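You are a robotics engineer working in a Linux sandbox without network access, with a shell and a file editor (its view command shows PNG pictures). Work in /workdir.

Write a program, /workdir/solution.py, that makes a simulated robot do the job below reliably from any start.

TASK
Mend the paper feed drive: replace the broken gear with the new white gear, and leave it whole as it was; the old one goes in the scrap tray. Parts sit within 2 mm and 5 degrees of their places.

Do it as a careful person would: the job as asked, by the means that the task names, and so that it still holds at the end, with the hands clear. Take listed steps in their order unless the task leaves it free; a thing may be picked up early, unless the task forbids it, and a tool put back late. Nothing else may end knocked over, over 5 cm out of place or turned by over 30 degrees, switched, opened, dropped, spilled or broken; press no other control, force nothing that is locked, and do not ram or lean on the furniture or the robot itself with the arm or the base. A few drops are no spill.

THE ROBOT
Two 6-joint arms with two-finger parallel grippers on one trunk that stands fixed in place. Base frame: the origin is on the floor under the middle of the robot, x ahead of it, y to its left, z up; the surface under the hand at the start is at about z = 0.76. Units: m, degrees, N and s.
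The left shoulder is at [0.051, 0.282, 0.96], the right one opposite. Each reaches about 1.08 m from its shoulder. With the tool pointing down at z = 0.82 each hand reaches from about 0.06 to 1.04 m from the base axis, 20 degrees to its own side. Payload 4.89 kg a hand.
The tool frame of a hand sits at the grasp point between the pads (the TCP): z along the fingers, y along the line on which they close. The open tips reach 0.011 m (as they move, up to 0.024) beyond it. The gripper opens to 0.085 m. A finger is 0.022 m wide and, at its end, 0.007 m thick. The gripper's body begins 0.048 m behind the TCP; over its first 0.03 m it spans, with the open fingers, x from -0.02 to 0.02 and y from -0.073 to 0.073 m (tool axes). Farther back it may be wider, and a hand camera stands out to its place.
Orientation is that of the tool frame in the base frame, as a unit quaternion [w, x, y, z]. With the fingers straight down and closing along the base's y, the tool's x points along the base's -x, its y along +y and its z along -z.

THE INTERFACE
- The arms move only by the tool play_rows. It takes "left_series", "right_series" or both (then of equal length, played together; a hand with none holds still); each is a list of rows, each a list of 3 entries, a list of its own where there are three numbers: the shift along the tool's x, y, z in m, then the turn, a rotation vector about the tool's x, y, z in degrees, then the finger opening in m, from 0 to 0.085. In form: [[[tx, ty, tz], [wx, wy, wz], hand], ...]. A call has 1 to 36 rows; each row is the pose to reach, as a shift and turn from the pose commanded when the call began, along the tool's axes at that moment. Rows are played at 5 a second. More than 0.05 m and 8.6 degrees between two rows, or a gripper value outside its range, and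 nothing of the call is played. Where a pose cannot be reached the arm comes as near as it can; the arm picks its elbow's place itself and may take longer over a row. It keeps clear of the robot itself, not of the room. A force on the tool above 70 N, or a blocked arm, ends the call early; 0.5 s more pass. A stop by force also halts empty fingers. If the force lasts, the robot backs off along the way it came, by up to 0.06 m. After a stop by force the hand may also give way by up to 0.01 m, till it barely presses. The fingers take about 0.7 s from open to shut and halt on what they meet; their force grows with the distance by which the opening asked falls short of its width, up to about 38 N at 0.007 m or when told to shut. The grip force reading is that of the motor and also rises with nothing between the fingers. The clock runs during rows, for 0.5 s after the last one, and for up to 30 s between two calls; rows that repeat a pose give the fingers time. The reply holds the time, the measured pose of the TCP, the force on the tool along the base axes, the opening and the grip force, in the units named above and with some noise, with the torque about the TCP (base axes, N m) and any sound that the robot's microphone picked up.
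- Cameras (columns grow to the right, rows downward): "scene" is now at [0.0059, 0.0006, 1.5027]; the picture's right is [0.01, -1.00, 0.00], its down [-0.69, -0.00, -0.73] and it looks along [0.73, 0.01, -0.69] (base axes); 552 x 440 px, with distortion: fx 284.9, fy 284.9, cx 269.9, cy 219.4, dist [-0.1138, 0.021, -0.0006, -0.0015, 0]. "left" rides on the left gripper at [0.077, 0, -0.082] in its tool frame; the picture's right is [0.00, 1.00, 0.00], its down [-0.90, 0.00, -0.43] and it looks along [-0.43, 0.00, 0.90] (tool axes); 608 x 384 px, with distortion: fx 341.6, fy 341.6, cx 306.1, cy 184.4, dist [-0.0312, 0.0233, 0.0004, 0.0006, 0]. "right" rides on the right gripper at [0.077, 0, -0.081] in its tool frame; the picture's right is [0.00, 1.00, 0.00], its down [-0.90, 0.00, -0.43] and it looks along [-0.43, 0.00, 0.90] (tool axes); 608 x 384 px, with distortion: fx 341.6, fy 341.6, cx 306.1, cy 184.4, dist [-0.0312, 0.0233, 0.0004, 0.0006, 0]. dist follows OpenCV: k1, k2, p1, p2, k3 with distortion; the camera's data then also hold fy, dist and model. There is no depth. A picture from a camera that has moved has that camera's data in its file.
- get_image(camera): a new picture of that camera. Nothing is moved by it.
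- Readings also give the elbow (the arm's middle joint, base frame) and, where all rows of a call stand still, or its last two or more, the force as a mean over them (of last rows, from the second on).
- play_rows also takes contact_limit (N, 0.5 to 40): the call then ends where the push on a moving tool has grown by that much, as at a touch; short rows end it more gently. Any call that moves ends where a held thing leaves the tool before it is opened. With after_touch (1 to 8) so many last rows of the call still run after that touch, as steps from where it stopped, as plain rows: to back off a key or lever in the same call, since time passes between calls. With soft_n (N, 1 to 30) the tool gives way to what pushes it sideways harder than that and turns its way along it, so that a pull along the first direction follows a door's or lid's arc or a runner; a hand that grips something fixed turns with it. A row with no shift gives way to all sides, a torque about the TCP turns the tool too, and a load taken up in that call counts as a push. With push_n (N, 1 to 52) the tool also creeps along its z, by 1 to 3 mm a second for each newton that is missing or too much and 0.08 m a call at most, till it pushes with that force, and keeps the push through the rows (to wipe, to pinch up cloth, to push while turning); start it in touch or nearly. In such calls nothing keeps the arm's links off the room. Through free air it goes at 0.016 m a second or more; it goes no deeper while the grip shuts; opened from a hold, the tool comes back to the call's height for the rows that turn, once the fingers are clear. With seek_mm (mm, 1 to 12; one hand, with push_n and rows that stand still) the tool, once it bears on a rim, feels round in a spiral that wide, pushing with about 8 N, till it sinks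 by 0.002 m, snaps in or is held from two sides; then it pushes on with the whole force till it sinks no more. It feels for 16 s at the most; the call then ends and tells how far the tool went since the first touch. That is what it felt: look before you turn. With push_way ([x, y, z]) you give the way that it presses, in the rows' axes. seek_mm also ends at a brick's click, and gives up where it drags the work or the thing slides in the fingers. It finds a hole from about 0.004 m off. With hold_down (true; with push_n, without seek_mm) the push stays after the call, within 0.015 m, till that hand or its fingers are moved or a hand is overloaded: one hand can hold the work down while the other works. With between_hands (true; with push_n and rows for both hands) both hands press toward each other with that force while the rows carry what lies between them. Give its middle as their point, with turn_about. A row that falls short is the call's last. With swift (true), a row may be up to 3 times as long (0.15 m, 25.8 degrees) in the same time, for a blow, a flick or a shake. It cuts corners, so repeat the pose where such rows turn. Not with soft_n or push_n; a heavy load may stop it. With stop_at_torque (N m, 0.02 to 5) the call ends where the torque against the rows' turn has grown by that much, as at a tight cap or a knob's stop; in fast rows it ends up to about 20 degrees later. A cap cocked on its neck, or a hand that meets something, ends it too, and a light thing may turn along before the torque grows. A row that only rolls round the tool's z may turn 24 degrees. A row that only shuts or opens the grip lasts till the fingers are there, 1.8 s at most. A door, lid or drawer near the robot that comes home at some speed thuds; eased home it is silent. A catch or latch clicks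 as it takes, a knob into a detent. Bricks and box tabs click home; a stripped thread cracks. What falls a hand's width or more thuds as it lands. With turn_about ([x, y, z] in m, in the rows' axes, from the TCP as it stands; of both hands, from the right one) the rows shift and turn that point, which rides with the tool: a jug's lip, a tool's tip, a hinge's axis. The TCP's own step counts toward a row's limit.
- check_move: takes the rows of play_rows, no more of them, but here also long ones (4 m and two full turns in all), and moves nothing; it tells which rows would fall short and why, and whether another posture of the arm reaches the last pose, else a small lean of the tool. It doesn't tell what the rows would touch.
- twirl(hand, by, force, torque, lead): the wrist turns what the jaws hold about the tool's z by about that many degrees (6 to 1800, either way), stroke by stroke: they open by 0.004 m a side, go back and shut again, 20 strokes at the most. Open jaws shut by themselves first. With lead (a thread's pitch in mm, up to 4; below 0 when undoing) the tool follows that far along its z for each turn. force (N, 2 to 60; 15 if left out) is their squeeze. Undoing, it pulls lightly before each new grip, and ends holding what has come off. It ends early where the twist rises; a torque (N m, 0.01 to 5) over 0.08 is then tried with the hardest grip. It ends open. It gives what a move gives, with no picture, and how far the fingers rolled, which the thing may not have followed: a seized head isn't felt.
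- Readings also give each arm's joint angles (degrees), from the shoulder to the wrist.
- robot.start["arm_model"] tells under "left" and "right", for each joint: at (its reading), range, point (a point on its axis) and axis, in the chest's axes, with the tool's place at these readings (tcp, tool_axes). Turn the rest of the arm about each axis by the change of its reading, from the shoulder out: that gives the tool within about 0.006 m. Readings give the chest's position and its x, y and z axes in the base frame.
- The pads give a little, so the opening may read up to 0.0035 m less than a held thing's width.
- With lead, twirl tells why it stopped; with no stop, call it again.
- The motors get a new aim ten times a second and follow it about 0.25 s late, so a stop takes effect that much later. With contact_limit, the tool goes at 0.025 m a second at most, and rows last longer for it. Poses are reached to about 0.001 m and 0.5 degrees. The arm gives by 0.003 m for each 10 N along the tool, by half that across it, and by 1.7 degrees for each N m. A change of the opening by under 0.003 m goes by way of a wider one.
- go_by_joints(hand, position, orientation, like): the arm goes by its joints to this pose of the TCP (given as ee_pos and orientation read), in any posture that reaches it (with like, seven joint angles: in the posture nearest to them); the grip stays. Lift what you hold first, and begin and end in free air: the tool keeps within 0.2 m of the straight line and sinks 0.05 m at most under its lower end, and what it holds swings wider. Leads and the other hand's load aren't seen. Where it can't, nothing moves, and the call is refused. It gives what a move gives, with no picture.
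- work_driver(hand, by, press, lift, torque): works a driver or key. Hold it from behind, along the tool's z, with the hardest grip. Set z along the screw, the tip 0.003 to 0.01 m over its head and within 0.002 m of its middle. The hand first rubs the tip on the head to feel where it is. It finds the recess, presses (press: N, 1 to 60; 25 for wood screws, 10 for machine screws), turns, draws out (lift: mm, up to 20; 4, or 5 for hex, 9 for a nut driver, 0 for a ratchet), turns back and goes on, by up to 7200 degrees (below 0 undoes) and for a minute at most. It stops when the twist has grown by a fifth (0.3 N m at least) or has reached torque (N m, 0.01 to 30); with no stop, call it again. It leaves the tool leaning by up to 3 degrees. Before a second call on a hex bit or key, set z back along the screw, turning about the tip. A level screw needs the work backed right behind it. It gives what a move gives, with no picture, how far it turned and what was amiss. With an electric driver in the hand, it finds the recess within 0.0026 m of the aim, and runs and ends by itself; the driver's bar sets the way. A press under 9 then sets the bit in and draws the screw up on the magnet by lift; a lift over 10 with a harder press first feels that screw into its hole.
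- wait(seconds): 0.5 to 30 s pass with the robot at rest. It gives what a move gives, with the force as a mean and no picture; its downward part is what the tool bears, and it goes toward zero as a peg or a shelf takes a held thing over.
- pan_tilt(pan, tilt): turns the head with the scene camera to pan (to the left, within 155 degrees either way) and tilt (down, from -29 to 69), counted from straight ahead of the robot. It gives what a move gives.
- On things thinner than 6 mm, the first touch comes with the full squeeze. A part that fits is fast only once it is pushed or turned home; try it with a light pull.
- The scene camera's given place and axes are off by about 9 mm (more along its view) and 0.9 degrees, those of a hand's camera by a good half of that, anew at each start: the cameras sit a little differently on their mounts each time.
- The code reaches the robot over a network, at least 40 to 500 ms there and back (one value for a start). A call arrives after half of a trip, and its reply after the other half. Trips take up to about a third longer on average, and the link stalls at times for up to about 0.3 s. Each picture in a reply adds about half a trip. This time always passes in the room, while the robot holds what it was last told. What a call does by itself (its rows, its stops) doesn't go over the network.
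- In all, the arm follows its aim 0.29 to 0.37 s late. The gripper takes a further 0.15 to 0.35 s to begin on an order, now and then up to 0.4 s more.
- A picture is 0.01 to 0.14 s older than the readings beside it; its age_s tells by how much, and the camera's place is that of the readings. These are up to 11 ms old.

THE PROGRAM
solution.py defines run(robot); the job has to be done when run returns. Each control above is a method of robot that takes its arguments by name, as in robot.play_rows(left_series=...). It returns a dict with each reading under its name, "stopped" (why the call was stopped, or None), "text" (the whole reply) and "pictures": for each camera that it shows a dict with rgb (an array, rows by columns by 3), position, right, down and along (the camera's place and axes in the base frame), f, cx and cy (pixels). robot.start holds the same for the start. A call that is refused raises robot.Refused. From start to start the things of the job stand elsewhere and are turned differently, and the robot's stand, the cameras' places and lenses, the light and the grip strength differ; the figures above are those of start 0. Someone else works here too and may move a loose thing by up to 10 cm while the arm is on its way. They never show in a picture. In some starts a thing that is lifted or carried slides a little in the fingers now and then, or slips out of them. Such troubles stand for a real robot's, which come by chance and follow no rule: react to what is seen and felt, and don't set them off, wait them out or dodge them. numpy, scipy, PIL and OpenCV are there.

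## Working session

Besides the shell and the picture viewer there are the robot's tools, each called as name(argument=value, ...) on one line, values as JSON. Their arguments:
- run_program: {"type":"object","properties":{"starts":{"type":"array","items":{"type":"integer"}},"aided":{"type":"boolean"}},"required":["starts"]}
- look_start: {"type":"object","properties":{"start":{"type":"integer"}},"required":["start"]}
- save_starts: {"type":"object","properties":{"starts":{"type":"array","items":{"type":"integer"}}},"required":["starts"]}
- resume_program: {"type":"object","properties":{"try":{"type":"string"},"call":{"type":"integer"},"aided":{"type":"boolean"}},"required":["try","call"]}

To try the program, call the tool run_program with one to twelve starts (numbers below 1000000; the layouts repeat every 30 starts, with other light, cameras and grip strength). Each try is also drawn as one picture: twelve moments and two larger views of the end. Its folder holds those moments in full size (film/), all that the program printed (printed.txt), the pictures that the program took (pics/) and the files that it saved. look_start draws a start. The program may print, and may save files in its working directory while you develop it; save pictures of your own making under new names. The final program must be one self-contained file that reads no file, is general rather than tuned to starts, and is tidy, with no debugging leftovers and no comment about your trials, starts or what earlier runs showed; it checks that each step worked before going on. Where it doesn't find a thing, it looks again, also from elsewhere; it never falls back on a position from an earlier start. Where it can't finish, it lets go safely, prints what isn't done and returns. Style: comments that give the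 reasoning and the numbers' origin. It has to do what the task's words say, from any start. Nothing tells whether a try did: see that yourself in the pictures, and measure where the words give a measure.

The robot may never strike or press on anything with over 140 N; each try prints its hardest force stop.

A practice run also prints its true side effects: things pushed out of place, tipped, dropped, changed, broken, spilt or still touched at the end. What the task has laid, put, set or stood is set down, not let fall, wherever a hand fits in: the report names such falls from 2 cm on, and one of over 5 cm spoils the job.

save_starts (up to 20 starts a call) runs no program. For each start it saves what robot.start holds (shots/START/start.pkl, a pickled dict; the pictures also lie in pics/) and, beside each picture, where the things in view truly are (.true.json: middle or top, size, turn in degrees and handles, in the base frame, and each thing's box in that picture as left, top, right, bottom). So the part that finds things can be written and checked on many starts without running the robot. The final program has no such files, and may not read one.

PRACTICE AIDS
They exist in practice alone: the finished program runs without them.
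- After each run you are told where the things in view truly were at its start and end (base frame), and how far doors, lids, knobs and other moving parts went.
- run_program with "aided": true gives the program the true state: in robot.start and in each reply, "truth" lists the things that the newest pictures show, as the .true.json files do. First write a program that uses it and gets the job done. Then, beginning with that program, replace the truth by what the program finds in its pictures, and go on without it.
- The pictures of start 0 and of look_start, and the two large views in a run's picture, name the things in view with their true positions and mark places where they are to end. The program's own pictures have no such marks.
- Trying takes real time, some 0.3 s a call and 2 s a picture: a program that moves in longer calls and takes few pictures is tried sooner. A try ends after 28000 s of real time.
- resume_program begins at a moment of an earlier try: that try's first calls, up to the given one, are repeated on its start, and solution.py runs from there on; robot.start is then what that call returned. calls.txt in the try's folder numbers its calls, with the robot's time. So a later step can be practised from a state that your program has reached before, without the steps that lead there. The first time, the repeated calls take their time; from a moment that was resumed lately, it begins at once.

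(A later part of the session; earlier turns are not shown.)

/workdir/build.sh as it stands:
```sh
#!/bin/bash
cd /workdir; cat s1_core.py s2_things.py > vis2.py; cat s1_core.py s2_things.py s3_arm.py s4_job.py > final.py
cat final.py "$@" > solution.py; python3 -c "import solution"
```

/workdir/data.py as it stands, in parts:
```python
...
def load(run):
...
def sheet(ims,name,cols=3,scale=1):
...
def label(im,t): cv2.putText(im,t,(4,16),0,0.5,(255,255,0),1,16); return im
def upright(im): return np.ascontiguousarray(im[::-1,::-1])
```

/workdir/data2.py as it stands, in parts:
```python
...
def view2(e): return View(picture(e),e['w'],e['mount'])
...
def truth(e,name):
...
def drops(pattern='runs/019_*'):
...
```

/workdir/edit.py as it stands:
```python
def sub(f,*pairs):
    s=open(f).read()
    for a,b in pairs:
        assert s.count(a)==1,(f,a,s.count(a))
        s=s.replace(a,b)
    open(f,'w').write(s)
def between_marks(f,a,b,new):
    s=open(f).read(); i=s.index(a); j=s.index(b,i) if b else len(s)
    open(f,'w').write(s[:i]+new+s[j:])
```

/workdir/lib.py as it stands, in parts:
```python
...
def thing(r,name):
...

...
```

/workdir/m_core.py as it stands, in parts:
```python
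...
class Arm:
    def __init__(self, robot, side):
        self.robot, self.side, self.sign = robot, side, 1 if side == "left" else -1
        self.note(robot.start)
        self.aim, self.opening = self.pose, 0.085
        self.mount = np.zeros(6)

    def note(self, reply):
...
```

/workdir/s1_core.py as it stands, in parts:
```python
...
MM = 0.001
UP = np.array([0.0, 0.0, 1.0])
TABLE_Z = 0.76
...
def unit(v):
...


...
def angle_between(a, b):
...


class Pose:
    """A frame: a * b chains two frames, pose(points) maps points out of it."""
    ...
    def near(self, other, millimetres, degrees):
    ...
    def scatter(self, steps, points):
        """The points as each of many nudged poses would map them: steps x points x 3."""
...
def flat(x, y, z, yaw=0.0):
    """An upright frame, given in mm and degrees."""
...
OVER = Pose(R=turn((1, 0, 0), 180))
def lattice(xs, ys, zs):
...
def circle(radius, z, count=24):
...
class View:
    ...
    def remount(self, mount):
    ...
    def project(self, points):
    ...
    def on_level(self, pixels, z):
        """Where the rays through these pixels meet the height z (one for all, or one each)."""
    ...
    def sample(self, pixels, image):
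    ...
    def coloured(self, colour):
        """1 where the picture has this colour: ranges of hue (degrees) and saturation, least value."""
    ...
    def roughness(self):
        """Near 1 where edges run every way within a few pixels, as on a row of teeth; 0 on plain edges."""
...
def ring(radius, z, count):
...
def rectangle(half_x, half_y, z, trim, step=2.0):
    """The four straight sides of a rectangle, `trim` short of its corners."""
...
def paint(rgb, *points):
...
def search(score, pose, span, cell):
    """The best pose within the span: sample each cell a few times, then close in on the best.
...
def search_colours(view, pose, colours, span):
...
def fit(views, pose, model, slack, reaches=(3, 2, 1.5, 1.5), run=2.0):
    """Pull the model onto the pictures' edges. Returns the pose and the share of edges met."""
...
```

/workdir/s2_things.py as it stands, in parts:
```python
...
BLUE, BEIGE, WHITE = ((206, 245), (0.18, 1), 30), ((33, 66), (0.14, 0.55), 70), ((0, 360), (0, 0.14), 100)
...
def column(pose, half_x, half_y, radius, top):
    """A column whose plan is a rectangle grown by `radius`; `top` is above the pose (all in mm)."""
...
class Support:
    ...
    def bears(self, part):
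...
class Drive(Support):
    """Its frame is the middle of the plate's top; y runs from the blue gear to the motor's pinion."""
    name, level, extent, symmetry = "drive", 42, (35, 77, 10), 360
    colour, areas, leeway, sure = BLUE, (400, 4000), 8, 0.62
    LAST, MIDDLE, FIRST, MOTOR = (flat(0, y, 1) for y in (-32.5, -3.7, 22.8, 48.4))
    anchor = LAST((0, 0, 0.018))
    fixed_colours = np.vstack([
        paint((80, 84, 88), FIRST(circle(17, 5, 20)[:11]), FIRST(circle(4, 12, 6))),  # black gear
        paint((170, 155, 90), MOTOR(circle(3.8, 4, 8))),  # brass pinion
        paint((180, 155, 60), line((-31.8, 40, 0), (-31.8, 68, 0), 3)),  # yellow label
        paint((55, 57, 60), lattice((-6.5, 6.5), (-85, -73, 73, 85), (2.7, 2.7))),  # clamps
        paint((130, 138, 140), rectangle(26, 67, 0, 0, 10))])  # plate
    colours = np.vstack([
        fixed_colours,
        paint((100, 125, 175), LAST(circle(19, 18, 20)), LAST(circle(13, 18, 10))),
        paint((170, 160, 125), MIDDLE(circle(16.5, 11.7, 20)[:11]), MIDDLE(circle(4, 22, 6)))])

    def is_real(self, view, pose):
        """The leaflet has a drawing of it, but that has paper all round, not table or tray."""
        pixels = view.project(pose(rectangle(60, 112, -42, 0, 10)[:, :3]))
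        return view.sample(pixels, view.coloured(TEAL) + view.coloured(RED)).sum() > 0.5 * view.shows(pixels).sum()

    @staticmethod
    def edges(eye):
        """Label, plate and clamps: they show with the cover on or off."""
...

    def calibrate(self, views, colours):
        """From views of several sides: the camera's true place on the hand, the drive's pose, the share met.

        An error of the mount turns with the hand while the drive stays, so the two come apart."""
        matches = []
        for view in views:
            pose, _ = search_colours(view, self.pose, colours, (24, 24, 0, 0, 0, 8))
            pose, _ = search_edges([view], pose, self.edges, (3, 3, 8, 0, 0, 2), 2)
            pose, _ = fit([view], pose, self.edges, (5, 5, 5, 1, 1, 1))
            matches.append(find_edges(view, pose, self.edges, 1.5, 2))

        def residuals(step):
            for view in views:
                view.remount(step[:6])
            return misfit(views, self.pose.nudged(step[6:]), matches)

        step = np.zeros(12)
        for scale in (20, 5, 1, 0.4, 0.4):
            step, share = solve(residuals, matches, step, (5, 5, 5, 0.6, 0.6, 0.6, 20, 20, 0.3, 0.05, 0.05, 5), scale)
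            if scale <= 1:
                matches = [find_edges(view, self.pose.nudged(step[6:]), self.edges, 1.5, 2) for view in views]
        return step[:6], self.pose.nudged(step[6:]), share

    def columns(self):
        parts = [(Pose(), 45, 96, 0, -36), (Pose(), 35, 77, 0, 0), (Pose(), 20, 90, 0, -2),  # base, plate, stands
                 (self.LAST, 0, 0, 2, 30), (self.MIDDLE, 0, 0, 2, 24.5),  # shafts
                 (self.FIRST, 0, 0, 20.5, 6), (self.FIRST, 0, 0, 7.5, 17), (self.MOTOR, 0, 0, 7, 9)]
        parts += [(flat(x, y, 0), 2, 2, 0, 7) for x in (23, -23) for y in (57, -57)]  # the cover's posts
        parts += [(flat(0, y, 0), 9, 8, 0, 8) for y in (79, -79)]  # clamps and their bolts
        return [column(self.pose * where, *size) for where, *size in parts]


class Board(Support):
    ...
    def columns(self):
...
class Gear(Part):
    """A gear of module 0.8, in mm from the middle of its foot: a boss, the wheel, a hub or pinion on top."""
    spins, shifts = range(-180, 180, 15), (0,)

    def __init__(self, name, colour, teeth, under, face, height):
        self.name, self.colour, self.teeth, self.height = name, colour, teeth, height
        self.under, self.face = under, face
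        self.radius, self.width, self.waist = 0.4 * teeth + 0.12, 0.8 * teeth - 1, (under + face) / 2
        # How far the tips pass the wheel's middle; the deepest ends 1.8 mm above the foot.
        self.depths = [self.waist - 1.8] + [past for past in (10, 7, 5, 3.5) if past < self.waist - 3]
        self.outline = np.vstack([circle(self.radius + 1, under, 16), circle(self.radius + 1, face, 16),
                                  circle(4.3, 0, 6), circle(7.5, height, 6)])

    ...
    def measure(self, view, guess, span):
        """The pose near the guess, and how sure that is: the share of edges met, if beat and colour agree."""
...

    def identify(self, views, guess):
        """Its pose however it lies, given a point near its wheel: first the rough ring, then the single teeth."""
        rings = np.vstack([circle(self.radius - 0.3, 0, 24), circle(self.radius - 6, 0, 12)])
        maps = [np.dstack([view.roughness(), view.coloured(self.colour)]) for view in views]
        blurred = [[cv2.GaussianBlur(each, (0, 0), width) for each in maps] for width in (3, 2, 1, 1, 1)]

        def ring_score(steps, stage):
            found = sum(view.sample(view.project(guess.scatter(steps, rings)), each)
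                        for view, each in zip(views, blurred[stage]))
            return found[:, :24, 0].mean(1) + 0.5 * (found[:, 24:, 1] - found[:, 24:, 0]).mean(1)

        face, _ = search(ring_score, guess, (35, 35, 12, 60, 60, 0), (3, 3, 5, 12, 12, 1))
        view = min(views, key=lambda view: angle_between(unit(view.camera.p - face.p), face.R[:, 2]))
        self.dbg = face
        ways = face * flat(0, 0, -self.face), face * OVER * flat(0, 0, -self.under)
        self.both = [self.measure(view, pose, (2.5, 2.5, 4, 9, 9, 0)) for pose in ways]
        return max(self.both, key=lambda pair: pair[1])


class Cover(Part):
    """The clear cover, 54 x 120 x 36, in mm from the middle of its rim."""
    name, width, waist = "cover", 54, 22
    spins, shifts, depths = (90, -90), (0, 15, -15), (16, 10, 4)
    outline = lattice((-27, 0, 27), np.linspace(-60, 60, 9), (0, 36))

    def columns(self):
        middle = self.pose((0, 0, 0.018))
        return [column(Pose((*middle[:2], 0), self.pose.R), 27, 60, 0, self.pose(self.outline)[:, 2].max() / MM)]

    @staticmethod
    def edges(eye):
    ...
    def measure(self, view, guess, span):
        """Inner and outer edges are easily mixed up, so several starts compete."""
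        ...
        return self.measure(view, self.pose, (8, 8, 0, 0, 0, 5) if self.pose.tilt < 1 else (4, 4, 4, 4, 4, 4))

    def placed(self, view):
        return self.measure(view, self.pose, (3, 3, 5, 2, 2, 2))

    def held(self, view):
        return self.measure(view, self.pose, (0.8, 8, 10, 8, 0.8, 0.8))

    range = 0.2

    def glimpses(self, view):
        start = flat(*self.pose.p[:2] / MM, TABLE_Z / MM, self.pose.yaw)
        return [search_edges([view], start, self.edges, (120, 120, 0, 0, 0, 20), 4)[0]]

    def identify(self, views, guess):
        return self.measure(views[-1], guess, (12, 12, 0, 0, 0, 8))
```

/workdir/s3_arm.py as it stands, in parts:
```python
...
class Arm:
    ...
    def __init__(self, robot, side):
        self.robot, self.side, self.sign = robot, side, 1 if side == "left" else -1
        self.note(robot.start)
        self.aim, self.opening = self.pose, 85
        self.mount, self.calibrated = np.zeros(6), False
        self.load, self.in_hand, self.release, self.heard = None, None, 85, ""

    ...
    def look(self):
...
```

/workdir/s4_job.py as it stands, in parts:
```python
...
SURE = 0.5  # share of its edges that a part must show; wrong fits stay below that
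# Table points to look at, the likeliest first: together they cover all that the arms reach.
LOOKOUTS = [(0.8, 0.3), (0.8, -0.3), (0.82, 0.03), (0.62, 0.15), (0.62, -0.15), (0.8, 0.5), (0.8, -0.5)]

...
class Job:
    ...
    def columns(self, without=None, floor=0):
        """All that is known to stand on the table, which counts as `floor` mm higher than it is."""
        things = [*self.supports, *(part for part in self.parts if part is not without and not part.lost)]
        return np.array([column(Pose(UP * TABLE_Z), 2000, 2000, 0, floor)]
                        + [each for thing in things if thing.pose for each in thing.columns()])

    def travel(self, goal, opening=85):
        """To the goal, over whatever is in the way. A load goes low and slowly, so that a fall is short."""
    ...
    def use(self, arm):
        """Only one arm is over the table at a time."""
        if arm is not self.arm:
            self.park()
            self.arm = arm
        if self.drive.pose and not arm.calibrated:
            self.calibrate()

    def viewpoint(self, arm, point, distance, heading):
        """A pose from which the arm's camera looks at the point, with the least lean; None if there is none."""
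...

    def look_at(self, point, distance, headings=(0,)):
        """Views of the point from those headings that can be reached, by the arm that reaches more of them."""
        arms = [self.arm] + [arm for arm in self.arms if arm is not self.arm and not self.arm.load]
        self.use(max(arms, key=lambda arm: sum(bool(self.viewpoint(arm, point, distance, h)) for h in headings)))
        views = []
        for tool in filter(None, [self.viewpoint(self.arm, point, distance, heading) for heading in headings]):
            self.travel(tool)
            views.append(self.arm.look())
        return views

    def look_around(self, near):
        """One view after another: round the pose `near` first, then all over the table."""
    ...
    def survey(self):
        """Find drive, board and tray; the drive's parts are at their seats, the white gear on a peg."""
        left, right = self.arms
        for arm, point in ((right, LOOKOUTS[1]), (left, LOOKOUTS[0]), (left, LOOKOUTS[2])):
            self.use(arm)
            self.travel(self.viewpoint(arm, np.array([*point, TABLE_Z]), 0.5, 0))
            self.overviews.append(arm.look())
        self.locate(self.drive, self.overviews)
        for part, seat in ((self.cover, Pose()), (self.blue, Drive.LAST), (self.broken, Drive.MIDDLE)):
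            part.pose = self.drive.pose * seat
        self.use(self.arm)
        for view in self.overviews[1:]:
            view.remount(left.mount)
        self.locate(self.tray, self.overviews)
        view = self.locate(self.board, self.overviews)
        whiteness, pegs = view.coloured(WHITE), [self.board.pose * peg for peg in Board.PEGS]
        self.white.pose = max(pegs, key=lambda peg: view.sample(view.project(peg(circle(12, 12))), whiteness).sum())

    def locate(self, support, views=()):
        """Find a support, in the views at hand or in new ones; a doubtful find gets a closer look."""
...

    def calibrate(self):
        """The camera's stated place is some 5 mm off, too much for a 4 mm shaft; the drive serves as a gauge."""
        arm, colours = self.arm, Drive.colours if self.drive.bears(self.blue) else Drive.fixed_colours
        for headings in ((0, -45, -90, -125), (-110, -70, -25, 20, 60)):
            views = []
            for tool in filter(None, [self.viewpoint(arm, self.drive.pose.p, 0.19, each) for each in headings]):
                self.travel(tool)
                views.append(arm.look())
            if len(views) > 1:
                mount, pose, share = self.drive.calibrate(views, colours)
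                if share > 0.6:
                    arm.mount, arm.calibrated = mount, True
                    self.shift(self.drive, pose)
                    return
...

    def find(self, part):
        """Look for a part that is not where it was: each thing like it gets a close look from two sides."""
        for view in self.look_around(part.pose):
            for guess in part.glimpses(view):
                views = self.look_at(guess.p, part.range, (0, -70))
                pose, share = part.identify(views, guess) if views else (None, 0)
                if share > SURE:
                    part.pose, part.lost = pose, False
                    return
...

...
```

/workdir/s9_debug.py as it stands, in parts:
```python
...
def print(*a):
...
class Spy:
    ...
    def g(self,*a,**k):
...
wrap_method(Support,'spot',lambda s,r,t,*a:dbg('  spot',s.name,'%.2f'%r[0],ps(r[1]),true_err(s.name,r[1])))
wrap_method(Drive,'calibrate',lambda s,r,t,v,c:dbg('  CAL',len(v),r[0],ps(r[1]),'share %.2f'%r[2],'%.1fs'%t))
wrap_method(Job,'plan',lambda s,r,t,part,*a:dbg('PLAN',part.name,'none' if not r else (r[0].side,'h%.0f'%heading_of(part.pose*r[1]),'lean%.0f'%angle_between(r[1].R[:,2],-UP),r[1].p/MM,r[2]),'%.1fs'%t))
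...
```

View /workdir/start0/pics/000_scene.png

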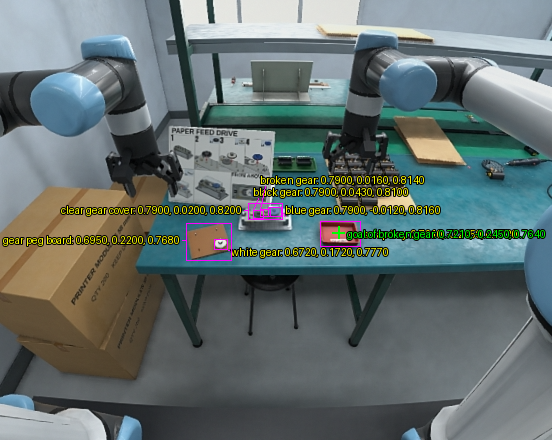

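```bash
cd /workdir && cat > p1.py <<'E'
from edit import *
between_marks('s2_things.py','    def identify(self, views, guess):\n        """Its pose however','\n\nclass Cover','''    def glimpses(self, view):
        """Where it may lie, the likeliest first: round patches of its colour and size, and its last place."""
        grid = lattice(np.arange(-300, 301, 4), np.arange(-300, 301, 4), 0) + view.on_level(view.K[:2, 2], 0.795)
        probes = np.vstack([circle(10, 0, 6), circle(15, 0, 10), circle(30, 0, 16)])
        found = view.sample(view.project(grid[:, None] + probes), view.coloured(self.colour))
        away = np.hypot(*(grid - self.pose.p)[:, :2].T)
        scores = np.maximum(found[:, :16].mean(1) - found[:, 16:].mean(1) - away / 0.5, 0.5 * (away < 3 * MM))
        guesses = []
        while scores.max() > 0.3 and len(guesses) < 3:
            guesses.append(Pose(grid[scores.argmax()]))
            scores[np.linalg.norm(grid - guesses[-1].p, axis=1) < 30 * MM] = 0
        return guesses

    def identify(self, views, guess):
        """Its pose however it lies, given a point near its wheel: first the rough ring, then the single teeth.

        The wheel looks alike from both sides; the height of the bore's end tells which one is up."""
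        rings = np.vstack([circle(self.radius - 0.3, 0, 24), circle(self.radius - 6, 0, 12)])
        maps = [np.dstack([view.roughness(), view.coloured(self.colour)]) for view in views]
        blurred = [[cv2.GaussianBlur(each, (0, 0), width) for each in maps] for width in (3, 2, 1, 1, 1)]

        def ring_score(steps, stage):
            found = sum(view.sample(view.project(guess.scatter(steps, rings)), each)
                        for view, each in zip(views, blurred[stage]))
            return found[:, :24, 0].mean(1) + 0.5 * (found[:, 24:, 1] - found[:, 24:, 0]).mean(1)

        face, _ = search(ring_score, guess, (35, 35, 32, 60, 60, 0), (3, 3, 5, 12, 12, 1))
        view = min(views, key=lambda view: angle_between(unit(view.camera.p - face.p), face.R[:, 2]))
        ways = []
        for side, height, end in ((Pose(), self.face, self.height), (OVER, self.under, 0)):
            pose, share = self.measure(view, face * side * flat(0, 0, -height), (2.5, 2.5, 4, 9, 9, 0))
            _, bore = fit(views, pose, lambda eye: ring(2, end, 24), (1, 1, 0.5, 0, 0, 0), (2, 1.5, 1), 0.5)
            ways.append((bore + share / 2, pose, share))
        return max(ways, key=lambda way: way[0])[1:]
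''')
sub('s2_things.py',
('''    spins, shifts = range(-180, 180, 15), (0,)
''','''    spins, shifts = range(-180, 180, 15), (0,)
    distance = 0.16  # from which single teeth show well
'''),
('''    range = 0.2

''',''),
('''    name, width, waist = "cover", 54, 22
''','''    name, width, waist, distance = "cover", 54, 22, 0.2
'''),
('''        parts += [(flat(0, y, 0), 9, 8, 0, 8) for y in (79, -79)]  # clamps and their bolts
''','''        parts += [(flat(0, y, 0), 9, 8, 0, 8) for y in (79, -79)]  # clamps and their bolts
        # Behind it, 60 mm off at the nearest, the leaflet leans back by 26 degrees, 270 high: a staircase.
        parts += [(flat(360 + z / 2, 0, -self.level), 300, 800, 0, z + 30) for z in range(0, 270, 30)]
'''))
sub('s3_arm.py',('        self.mount, self.calibrated = np.zeros(6), False\n','        self.mount = np.zeros(6)\n'))
sub('s4_job.py',
('''        if self.drive.pose and not arm.calibrated:
            self.calibrate()
''',''),
('''        left, right = self.arms
        for arm, point in ((right, LOOKOUTS[1]), (left, LOOKOUTS[0]), (left, LOOKOUTS[2])):
            self.use(arm)
            self.travel(self.viewpoint(arm, np.array([*point, TABLE_Z]), 0.5, 0))
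            self.overviews.append(arm.look())
        self.locate(self.drive, self.overviews)
        for part, seat in ((self.cover, Pose()), (self.blue, Drive.LAST), (self.broken, Drive.MIDDLE)):
            part.pose = self.drive.pose * seat
        self.use(self.arm)
        for view in self.overviews[1:]:
            view.remount(left.mount)
''','''        for arm, points in zip(self.arms, (LOOKOUTS[:2], LOOKOUTS[2:3])):
            views = [view for point in points for view in self.views(arm, np.array([*point, TABLE_Z]), 0.5, [0])]
            if not self.drive.pose:
                self.locate(self.drive, views)
                for part, seat in ((self.cover, Pose()), (self.blue, Drive.LAST), (self.broken, Drive.MIDDLE)):
                    part.pose = self.drive.pose * seat
            self.calibrate(arm)
            for view in views:
                view.remount(arm.mount)
            self.overviews += views
'''),
('LOOKOUTS = [(0.8, 0.3), (0.8, -0.3), (0.82, 0.03),','LOOKOUTS = [(0.8, 0.3), (0.82, 0.03), (0.8, -0.3),'),
('''    def look_at(self, point, distance, headings=(0,)):
        """Views of the point from those headings that can be reached, by the arm that reaches more of them."""
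        arms = [self.arm] + [arm for arm in self.arms if arm is not self.arm and not self.arm.load]
        self.use(max(arms, key=lambda arm: sum(bool(self.viewpoint(arm, point, distance, h)) for h in headings)))
        views = []
        for tool in filter(None, [self.viewpoint(self.arm, point, distance, heading) for heading in headings]):
            self.travel(tool)
            views.append(self.arm.look())
        return views
''','''    def views(self, arm, point, distance, headings):
        """Views of the point from those headings that the arm can reach."""
        views = []
        for tool in filter(None, [self.viewpoint(arm, point, distance, heading) for heading in headings]):
            self.use(arm)
            self.travel(tool)
            views.append(arm.look())
        return views

    def look_at(self, point, distance, headings=(0,)):
        """The same, by the arm that reaches more of them."""
        arms = [self.arm] + [arm for arm in self.arms if arm is not self.arm and not self.arm.load]
        arm = max(arms, key=lambda arm: sum(bool(self.viewpoint(arm, point, distance, each)) for each in headings))
        return self.views(arm, point, distance, headings)
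'''),
('''        arm, colours = self.arm, Drive.colours if self.drive.bears(self.blue) else Drive.fixed_colours
        for headings in ((0, -45, -90, -125), (-110, -70, -25, 20, 60)):
            views = []
            for tool in filter(None, [self.viewpoint(arm, self.drive.pose.p, 0.19, each) for each in headings]):
                self.travel(tool)
                views.append(arm.look())
            if len(views) > 1:
                mount, pose, share = self.drive.calibrate(views, colours)
                if share > 0.6:
                    arm.mount, arm.calibrated = mount, True
''','''        for headings in ((0, -45, -90, -125), (-110, -70, -25, 20, 60)):
            views = self.views(arm, self.drive.pose.p, 0.19, headings)
            if len(views) > 1:
                mount, pose, share = self.drive.calibrate(views)
                if share > 0.6:
                    arm.mount = mount
'''),
('def calibrate(self):','def calibrate(self, arm):'),
('''        for view in self.look_around(part.pose):
            for guess in part.glimpses(view):
                views = self.look_at(guess.p, part.range, (0, -70))
                pose, share = part.identify(views, guess) if views else (None, 0)
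                if share > SURE:
''','''        others = [other.pose for other in self.parts if other is not part]
        for view in self.look_around(part.pose):
            for guess in part.glimpses(view):
                views = self.look_at(guess.p, part.distance, (50, 0, -70))
                pose, share = part.identify(views, guess) if views else (None, 0)
                if share > SURE and not any(pose.near(other, 4, 181) for other in others):
'''),
('from two sides','from three sides'),
('''        return np.array([column(Pose(UP * TABLE_Z), 2000, 2000, 0, floor)]
                        + [each for thing in things if thing.pose for each in thing.columns()])
''','''        columns = np.array([column(Pose(UP * TABLE_Z), 2000, 2000, 0, floor)]
                           + [each for thing in things if thing.pose for each in thing.columns()])
        # A lost part may lie on top of anything.
        columns[:, -1] += 45 * MM * any(part.lost for part in self.parts)
        return columns
'''))
sub('s2_things.py',
('''    fixed_colours = np.vstack([
''','''    colours = np.vstack([
'''),
('''        paint((130, 138, 140), rectangle(26, 67, 0, 0, 10))])  # plate
    colours = np.vstack([
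        fixed_colours,
        paint((100, 125, 175), LAST(circle(19, 18, 20)), LAST(circle(13, 18, 10))),
        paint((170, 160, 125), MIDDLE(circle(16.5, 11.7, 20)[:11]), MIDDLE(circle(4, 22, 6)))])
''','''        paint((130, 138, 140), rectangle(26, 67, 0, 0, 10)),  # plate
        paint((100, 125, 175), LAST(circle(19, 18, 20)), LAST(circle(13, 18, 10))),  # blue gear
        paint((170, 160, 125), MIDDLE(circle(16.5, 11.7, 20)[:11]), MIDDLE(circle(4, 22, 6)))])  # broken gear
'''),
('def calibrate(self, views, colours):','def calibrate(self, views):'),
('search_colours(view, self.pose, colours, (24','search_colours(view, self.pose, self.colours, (24'))
sub('s9_debug.py',('lambda s,r,t,v,c:dbg','lambda s,r,t,v:dbg'))
E
python3 p1.py && ./build.sh && cat > t_hunt.py <<'E'
from data2 import *
import time,sys
P={g.name:g for g in (Gear("blue gear", BLUE, 56, 13.2, 18, 27),Gear("broken gear", BEIGE, 50, 6.8, 11.7, 22), Gear("white gear", WHITE, 50, 6.8, 11.7, 22))}
for r,name,e,close,t in drops():
    if not close or not t or name=='cover': continue
    V=[view2(x) for x in close]; g=P[name]; t=truth(close[0],name) or t; c=np.array(t['centre'])
    g.pose=Pose(*e['poses'][name]); t0=time.time(); G=g.glimpses(view2(e)); t1=time.time()
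    d=[int(np.linalg.norm((x.p-c)[:2])/MM) for x in G]
    p,share=g.identify(V,G[int(np.argmin(d))])
    print(r.ljust(8),name[:5],len(V),d,'tilt %3d est %3.0f'%(t['tilt'],p.tilt),'err',(p((0,0,g.height/2*MM))-c)/MM,'share %.2f'%share,'%.1fs %.1fs'%(t1-t0,time.time()-t1))
E
python3 t_hunt.py
```

```text
start1   blue  2 [10, 207, 192] tilt   0 est   0 err [-1.19  0.11  0.61] share 0.96 0.1s 0.4s
start1   broke 2 [13] tilt   0 est   1 err [-0.93  0.91  1.19] share 0.90 0.1s 0.4s
start1   white 2 [14, 109, 63] tilt  44 est  44 err [-1.18  0.52  0.42] share 0.86 0.1s 0.4s
start2   blue  2 [11, 158, 33] tilt  37 est  36 err [-0.47 -0.52  0.6 ] share 0.75 0.1s 0.4s
start3   blue  2 [11, 186, 214] tilt   0 est   0 err [-0.81  0.72  0.15] share 0.90 0.1s 0.4s
start3   broke 2 [6, 73] tilt   3 est   3 err [ 0.1   0.98 -1.16] share 0.91 0.1s 0.4s
start3   white 2 [5, 227, 110] tilt 141 est 142 err [-0.8   0.64 -0.12] share 0.75 0.1s 0.4s
start4   blue  2 [7, 184] tilt  54 est  54 err [-0.94  0.3   0.25] share 0.79 0.1s 0.4s
start4   broke 2 [7, 73] tilt 142 est 142 err [ 0.38 -0.27 -0.53] share 0.92 0.1s 0.4s
start4   white 2 [57, 197, 188] tilt   0 est  68 err [-4.6  -2.14  7.79] share 0.35 0.1s 0.4s
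start5   blue  2 [5, 261, 240] tilt  37 est  36 err [-0.05 -0.37 -0.07] share 0.93 0.1s 0.5s
start5   broke 2 [8] tilt  53 est  53 err [ 0.18 -0.53  0.37] share 0.81 0.1s 0.5s
start5   white 2 [7, 62, 125] tilt  20 est  20 err [0.42 0.39 0.24] share 0.92 0.1s 0.4s
start6   blue  2 [12, 183, 221] tilt   0 est   0 err [ 0.24 -0.91  0.07] share 0.90 0.1s 0.4s
start6   broke 2 [5, 81] tilt  21 est  21 err [ 0.22 -0.31  0.29] share 0.92 0.1s 0.4s
start6   white 2 [11, 183, 151] tilt   0 est   1 err [-0.6  -0.43  0.2 ] share 1.00 0.1s 0.4s
start7   blue  2 [12, 198, 287] tilt  37 est  37 err [ 0.99  0.2  -0.59] share 0.96 0.1s 0.4s
start7   broke 2 [4, 86] tilt  39 est  41 err [0.36 0.2  0.49] share 0.83 0.1s 0.4s
start7   white 2 [11, 132, 184] tilt   0 est   0 err [ 0.6  -0.16 -0.  ] share 1.00 0.1s 0.5s
start8   blue  2 [6, 242, 51] tilt 180 est 179 err [ 0.29 -0.63  0.1 ] share 0.88 0.1s 0.4s
start8   broke 2 [10, 105] tilt   0 est   1 err [-0.93  0.08  0.68] share 0.81 0.1s 0.4s
start8   white 2 [9, 35, 172] tilt 180 est 180 err [0.32 0.16 0.69] share 0.98 0.1s 0.4s
start9   blue  2 [5, 266, 135] tilt 123 est 124 err [ 0.93 -0.28 -1.19] share 0.65 0.1s 0.4s
start9   broke 2 [23, 92] tilt   2 est   2 err [ 0.62  0.29 -0.25] share 0.91 0.1s 0.4s
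start9   white 2 [7, 59, 28] tilt 180 est 180 err [1.07 0.25 0.66] share 0.94 0.1s 0.4s
start10  blue  2 [5, 202, 204] tilt   0 est   0 err [-0.27  0.11  0.71] share 0.97 0.1s 0.4s
start10  broke 2 [9, 68] tilt 180 est 179 err [-0.16  0.28 -0.37] share 0.93 0.1s 0.5s
start10  white 2 [9, 42, 126] tilt  27 est  28 err [-0.4   0.44  0.01] share 0.98 0.1s 0.4s
```

run_program(starts=[33,34])

```text
start 33: the program ran to its end; ended at 256 s after 114 calls; force stops 0; side effects: none; picture: runs/020_start33/film.png
truly, at the start (base frame, m): black gear middle [0.79, 0.143, 0.81], turned -90.0 degrees; white gear middle [0.689, 0.349, 0.777], turned -90.0 degrees; blue gear middle [0.79, 0.088, 0.816], turned -90.0 degrees; clear gear cover middle [0.79, 0.12, 0.82], turned -90.0 degrees; broken gear middle [0.79, 0.116, 0.814], turned -90.0 degrees; scrap tray top [0.699, 0.119, 0.767], turned 0.0 degrees; gear peg board middle [0.728, 0.387, 0.768], turned -90.0 degrees; scrap tray middle [0.698, 0.119, 0.775], turned 0.0 degrees
truly, at the end (base frame, m): black gear middle [0.79, 0.143, 0.81], turned -90.0 degrees; white gear middle [0.79, 0.116, 0.814], turned -91.0 degrees; blue gear middle [0.79, 0.088, 0.816], turned -90.0 degrees; clear gear cover middle [0.79, 0.12, 0.82], turned -90.0 degrees; broken gear middle [0.695, 0.119, 0.778], turned -89.0 degrees; scrap tray top [0.699, 0.119, 0.767], turned 0.0 degrees; gear peg board middle [0.727, 0.387, 0.768], turned -90.0 degrees
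Done: take the cover off.
Done: take the blue gear off.
Done: scrap the broken gear.
Done: fit the white gear.
Done: refit the blue gear.
Done: refit the cover.

start 34: the program ran to its end; ended at 304 s after 147 calls; force stops 0; side effects: none; picture: runs/020_start34/film.png
truly, at the start (base frame, m): black gear middle [0.84, -0.007, 0.81], turned -90.0 degrees; white gear middle [0.735, 0.212, 0.777], turned -120.0 degrees; blue gear middle [0.84, -0.062, 0.816], turned -90.0 degrees; clear gear cover middle [0.84, -0.03, 0.82], turned -90.0 degrees; broken gear middle [0.84, -0.034, 0.814], turned -90.0 degrees; scrap tray top [0.737, -0.04, 0.767], turned -129.0 degrees; scrap tray middle [0.736, -0.04, 0.775], turned -129.0 degrees; gear peg board middle [0.788, 0.226, 0.768], turned -120.0 degrees
truly, at the end (base frame, m): black gear middle [0.84, -0.007, 0.81], turned -90.0 degrees; white gear middle [0.84, -0.034, 0.814], turned -122.0 degrees; blue gear middle [0.84, -0.062, 0.816], turned -104.0 degrees; clear gear cover middle [0.84, -0.03, 0.82], turned -90.0 degrees; broken gear middle [0.736, -0.04, 0.778], turned -83.0 degrees; scrap tray top [0.737, -0.04, 0.767], turned -129.0 degrees
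Done: take the cover off.
Going on from a fresh look: the blue gear did not go home.
Going on from a fresh look: the blue gear did not go home.
Done: take the blue gear off.
Going on from a fresh look: the broken gear has moved.
Done: scrap the broken gear.
Done: fit the white gear.
Done: refit the blue gear.
Done: refit the cover.
```

```bash
cd /workdir; ls runs/020_start34 runs/020_start34/pics | head -70; sed -n 28,80p runs/020_start34/calls.txt | cut -c1-260
```

```text
runs/020_start34:
calls.txt
film
film.png
pics
printed.txt
solution.py

runs/020_start34/pics:
000_left.json
000_left.png
000_right.json
000_right.png
000_scene.json
000_scene.png
004_left.json
004_left.png
006_left.json
006_left.png
009_left.json
009_left.png
011_left.json
011_left.png
014_left.json
014_left.png
018_right.json
018_right.png
021_right.json
021_right.png
023_right.json
023_right.png
026_right.json
026_right.png
028_right.json
028_right.png
031_right.json
031_right.png
039_right.json
039_right.png
045_right.json
045_right.png
048_right.json
048_right.png
056_right.json
056_right.png
064_right.json
064_right.png
067_right.json
067_right.png
075_right.json
075_right.png
078_right.json
078_right.png
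086_right.json
086_right.png
089_right.json
089_right.png
093_left.json
093_left.png
095_left.json
095_left.png
097_left.json
097_left.png
101_left.json
101_left.png
103_left.json
103_left.png
106_left.json
106_left.png
108_left.json
28 52.9 s play_rows
29 56.6 s play_rows
30 56.6 s get_image
31 60.4 s play_rows
32 62.1 s play_rows
33 63.6 s play_rows
34 65.9 s play_rows
35 66.0 s get_image
36 69.5 s play_rows
37 69.6 s get_image
38 72.7 s play_rows
39 75.1 s play_rows
40 76.8 s play_rows
41 78.6 s play_rows
42 82.7 s play_rows
43 82.8 s get_image
44 86.1 s play_rows
45 87.2 s play_rows
46 89.4 s play_rows
47 94.4 s play_rows
48 95.8 s play_rows
49 95.8 s get_image
50 98.7 s play_rows
51 100.6 s play_rows
52 100.7 s get_image
53 104.0 s play_rows
54 105.0 s play_rows
55 107.1 s play_rows
56 113.7 s play_rows
57 115.1 s play_rows
58 115.2 s get_image
59 117.9 s play_rows
60 119.6 s play_rows
61 119.7 s get_image
62 123.4 s play_rows
63 125.4 s play_rows
64 129.3 s play_rows
65 130.9 s play_rows
66 133.2 s play_rows
67 133.3 s get_image
68 137.3 s play_rows
69 137.4 s get_image
70 142.7 s play_rows
71 146.8 s play_rows
72 146.9 s get_image
73 149.8 s play_rows
74 149.9 s get_image
75 153.2 s play_rows
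76 153.3 s get_image
77 156.9 s play_rows
78 158.2 s play_rows
79 158.3 s get_image
80 162.3 s play_rows
```

View /workdir/runs/020_start34/film.png

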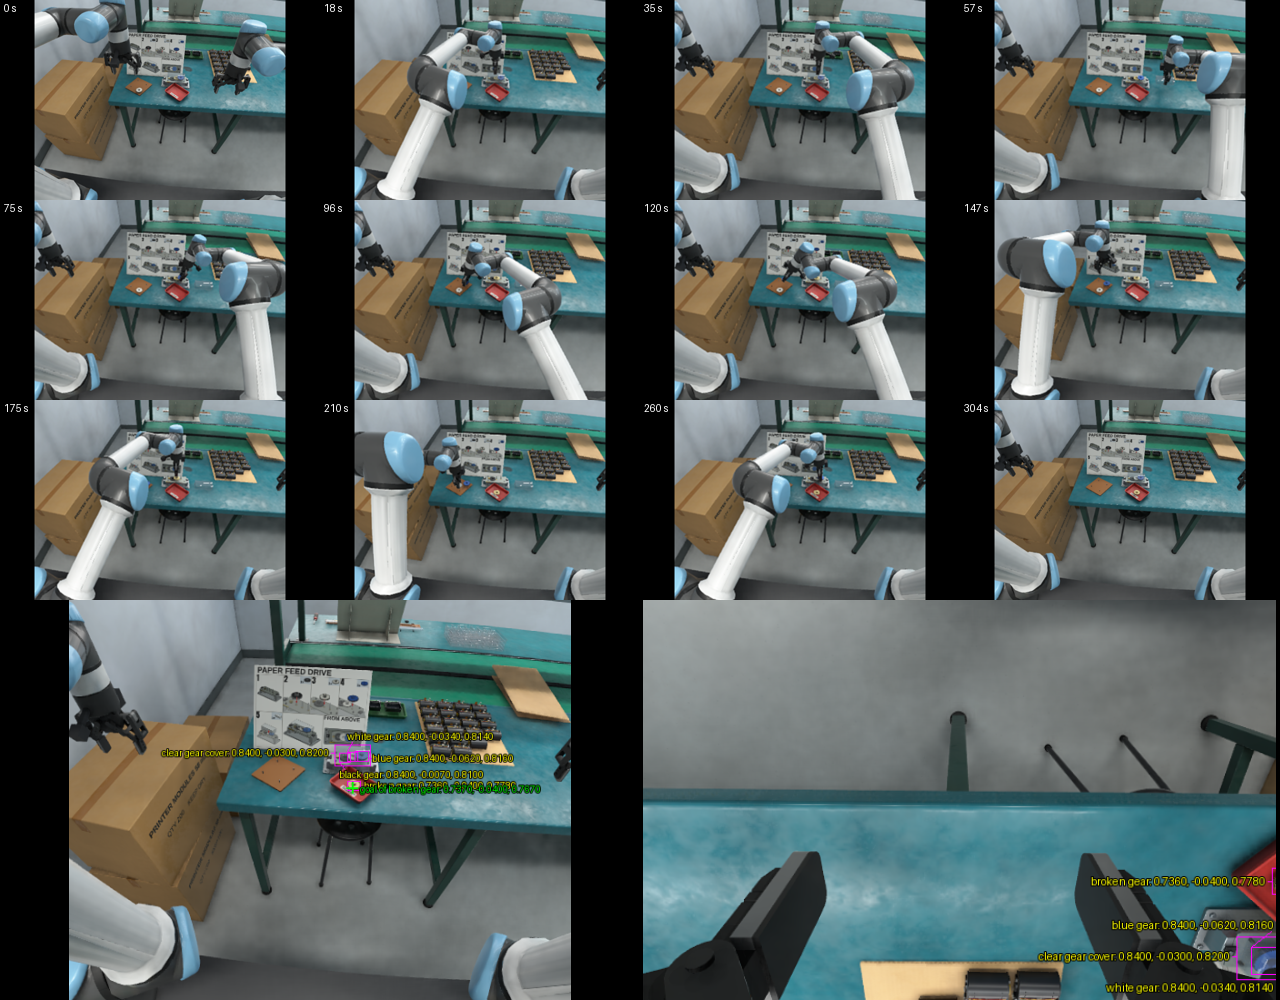

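```bash
cd /workdir && cp final.py old/safe_020.py && ./build.sh s9_debug.py
```

```text
(no output)
```

run_program(starts=[34], aided=true)

```text
start 34: the program ran to its end; ended at 210 s after 107 calls; force stops 0; side effects: none; picture: runs/021_start34/film.png
truly, at the start (base frame, m): black gear middle [0.84, -0.007, 0.81], turned -90.0 degrees; white gear middle [0.735, 0.212, 0.777], turned -120.0 degrees; blue gear middle [0.84, -0.062, 0.816], turned -90.0 degrees; clear gear cover middle [0.84, -0.03, 0.82], turned -90.0 degrees; broken gear middle [0.84, -0.034, 0.814], turned -90.0 degrees; scrap tray top [0.737, -0.04, 0.767], turned -129.0 degrees; scrap tray middle [0.736, -0.04, 0.775], turned -129.0 degrees; gear peg board middle [0.788, 0.226, 0.768], turned -120.0 degrees
truly, at the end (base frame, m): black gear middle [0.84, -0.007, 0.81], turned -91.0 degrees; white gear middle [0.84, -0.034, 0.814], turned -120.0 degrees; blue gear middle [0.84, -0.063, 0.816], turned -90.0 degrees; clear gear cover middle [0.84, -0.03, 0.82], turned -90.0 degrees; broken gear middle [0.736, -0.039, 0.778], turned -85.0 degrees; scrap tray top [0.737, -0.04, 0.767], turned -129.0 degrees
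```

```bash
cd /workdir && cat > show.py <<'E'
from data import *
import sys,json
run=sys.argv[1]; F=sorted(f for f in glob.glob('runs/'+run+'/pics/*.png') if not os.path.basename(f).startswith('000'))
sel=[int(a) for a in sys.argv[2:]]; ims=[]
for n in sel:
    f=F[n-1]; j=json.load(open(f[:-4]+'.json')); print(n,os.path.basename(f),np.array(j['position'])*1000,j['along'])
    ims.append(label(upright(cv2.imread(f)[...,::-1]),str(n)))
sheet(ims,'pics/z1.png',3 if len(ims)>4 else 2)
E
grep -c get_image runs/020_start34/calls.txt; grep get_image runs/020_start34/calls.txt | head -24 | awk '{printf "%s:%s ",NR,$1}'; python3 show.py 020_start34 14 15 16 17 18 19 20 21 22; grep -n PLAN runs/021_start34/debug.txt
```

```text
42
1:3 2:5 3:7 4:9 5:11 6:14 7:16 8:18 9:20 10:22 11:24 12:30 13:35 14:37 15:43 16:49 17:52 18:58 19:61 20:67 21:69 22:72 23:74 24:76 14 048_right.png [ 839.6 -172.8  932.6] [0.0078, 0.6499, -0.7599]
15 056_right.png [774.6  81.7 897.1] [0.1759, 0.6276, -0.7585]
16 064_right.png [775.3  82.5 855.2] [0.1799, 0.6297, -0.7557]
17 067_right.png [773.1  68.2 866.7] [0.218, 0.7965, -0.5639]
18 075_right.png [773.4  63.7 826. ] [0.2266, 0.8005, -0.5549]
19 078_right.png [772.3  70.2 867.3] [0.2222, 0.7944, -0.5652]
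20 086_right.png [759.5  24.  818.8] [0.2582, 0.9165, -0.3054]
21 089_right.png [ 620.3  167.6 1069.3] [0.5098, 0.0004, -0.8603]
22 093_left.png [754.9 115.5 981.8] [0.2777, 0.3284, -0.9028]
23:PLAN cover ('right', 'h90', 'lean0', array([ 0.0,  0.0, 25.5]), 67) 0.0s
38:PLAN blue gear ('right', 'h90', 'lean15', array([-0.0, -2.9, 26.6]), 56.800000000000004) 0.8s
56:PLAN broken gear ('right', 'h90', 'lean0', array([ 0.0,  0.0, 23.9]), 52.0) 0.1s
73:PLAN white gear ('right', 'h59', 'lean5', array([-1.5,  0.0, 26.2]), 52.0) 0.1s
89:PLAN blue gear ('right', 'h74', 'lean15', array([-0.0, -2.9, 26.6]), 56.800000000000004) 0.3s
105:PLAN cover ('right', 'h89', 'lean0', array([ 0.0,  0.0, 25.5]), 67) 0.0s
```

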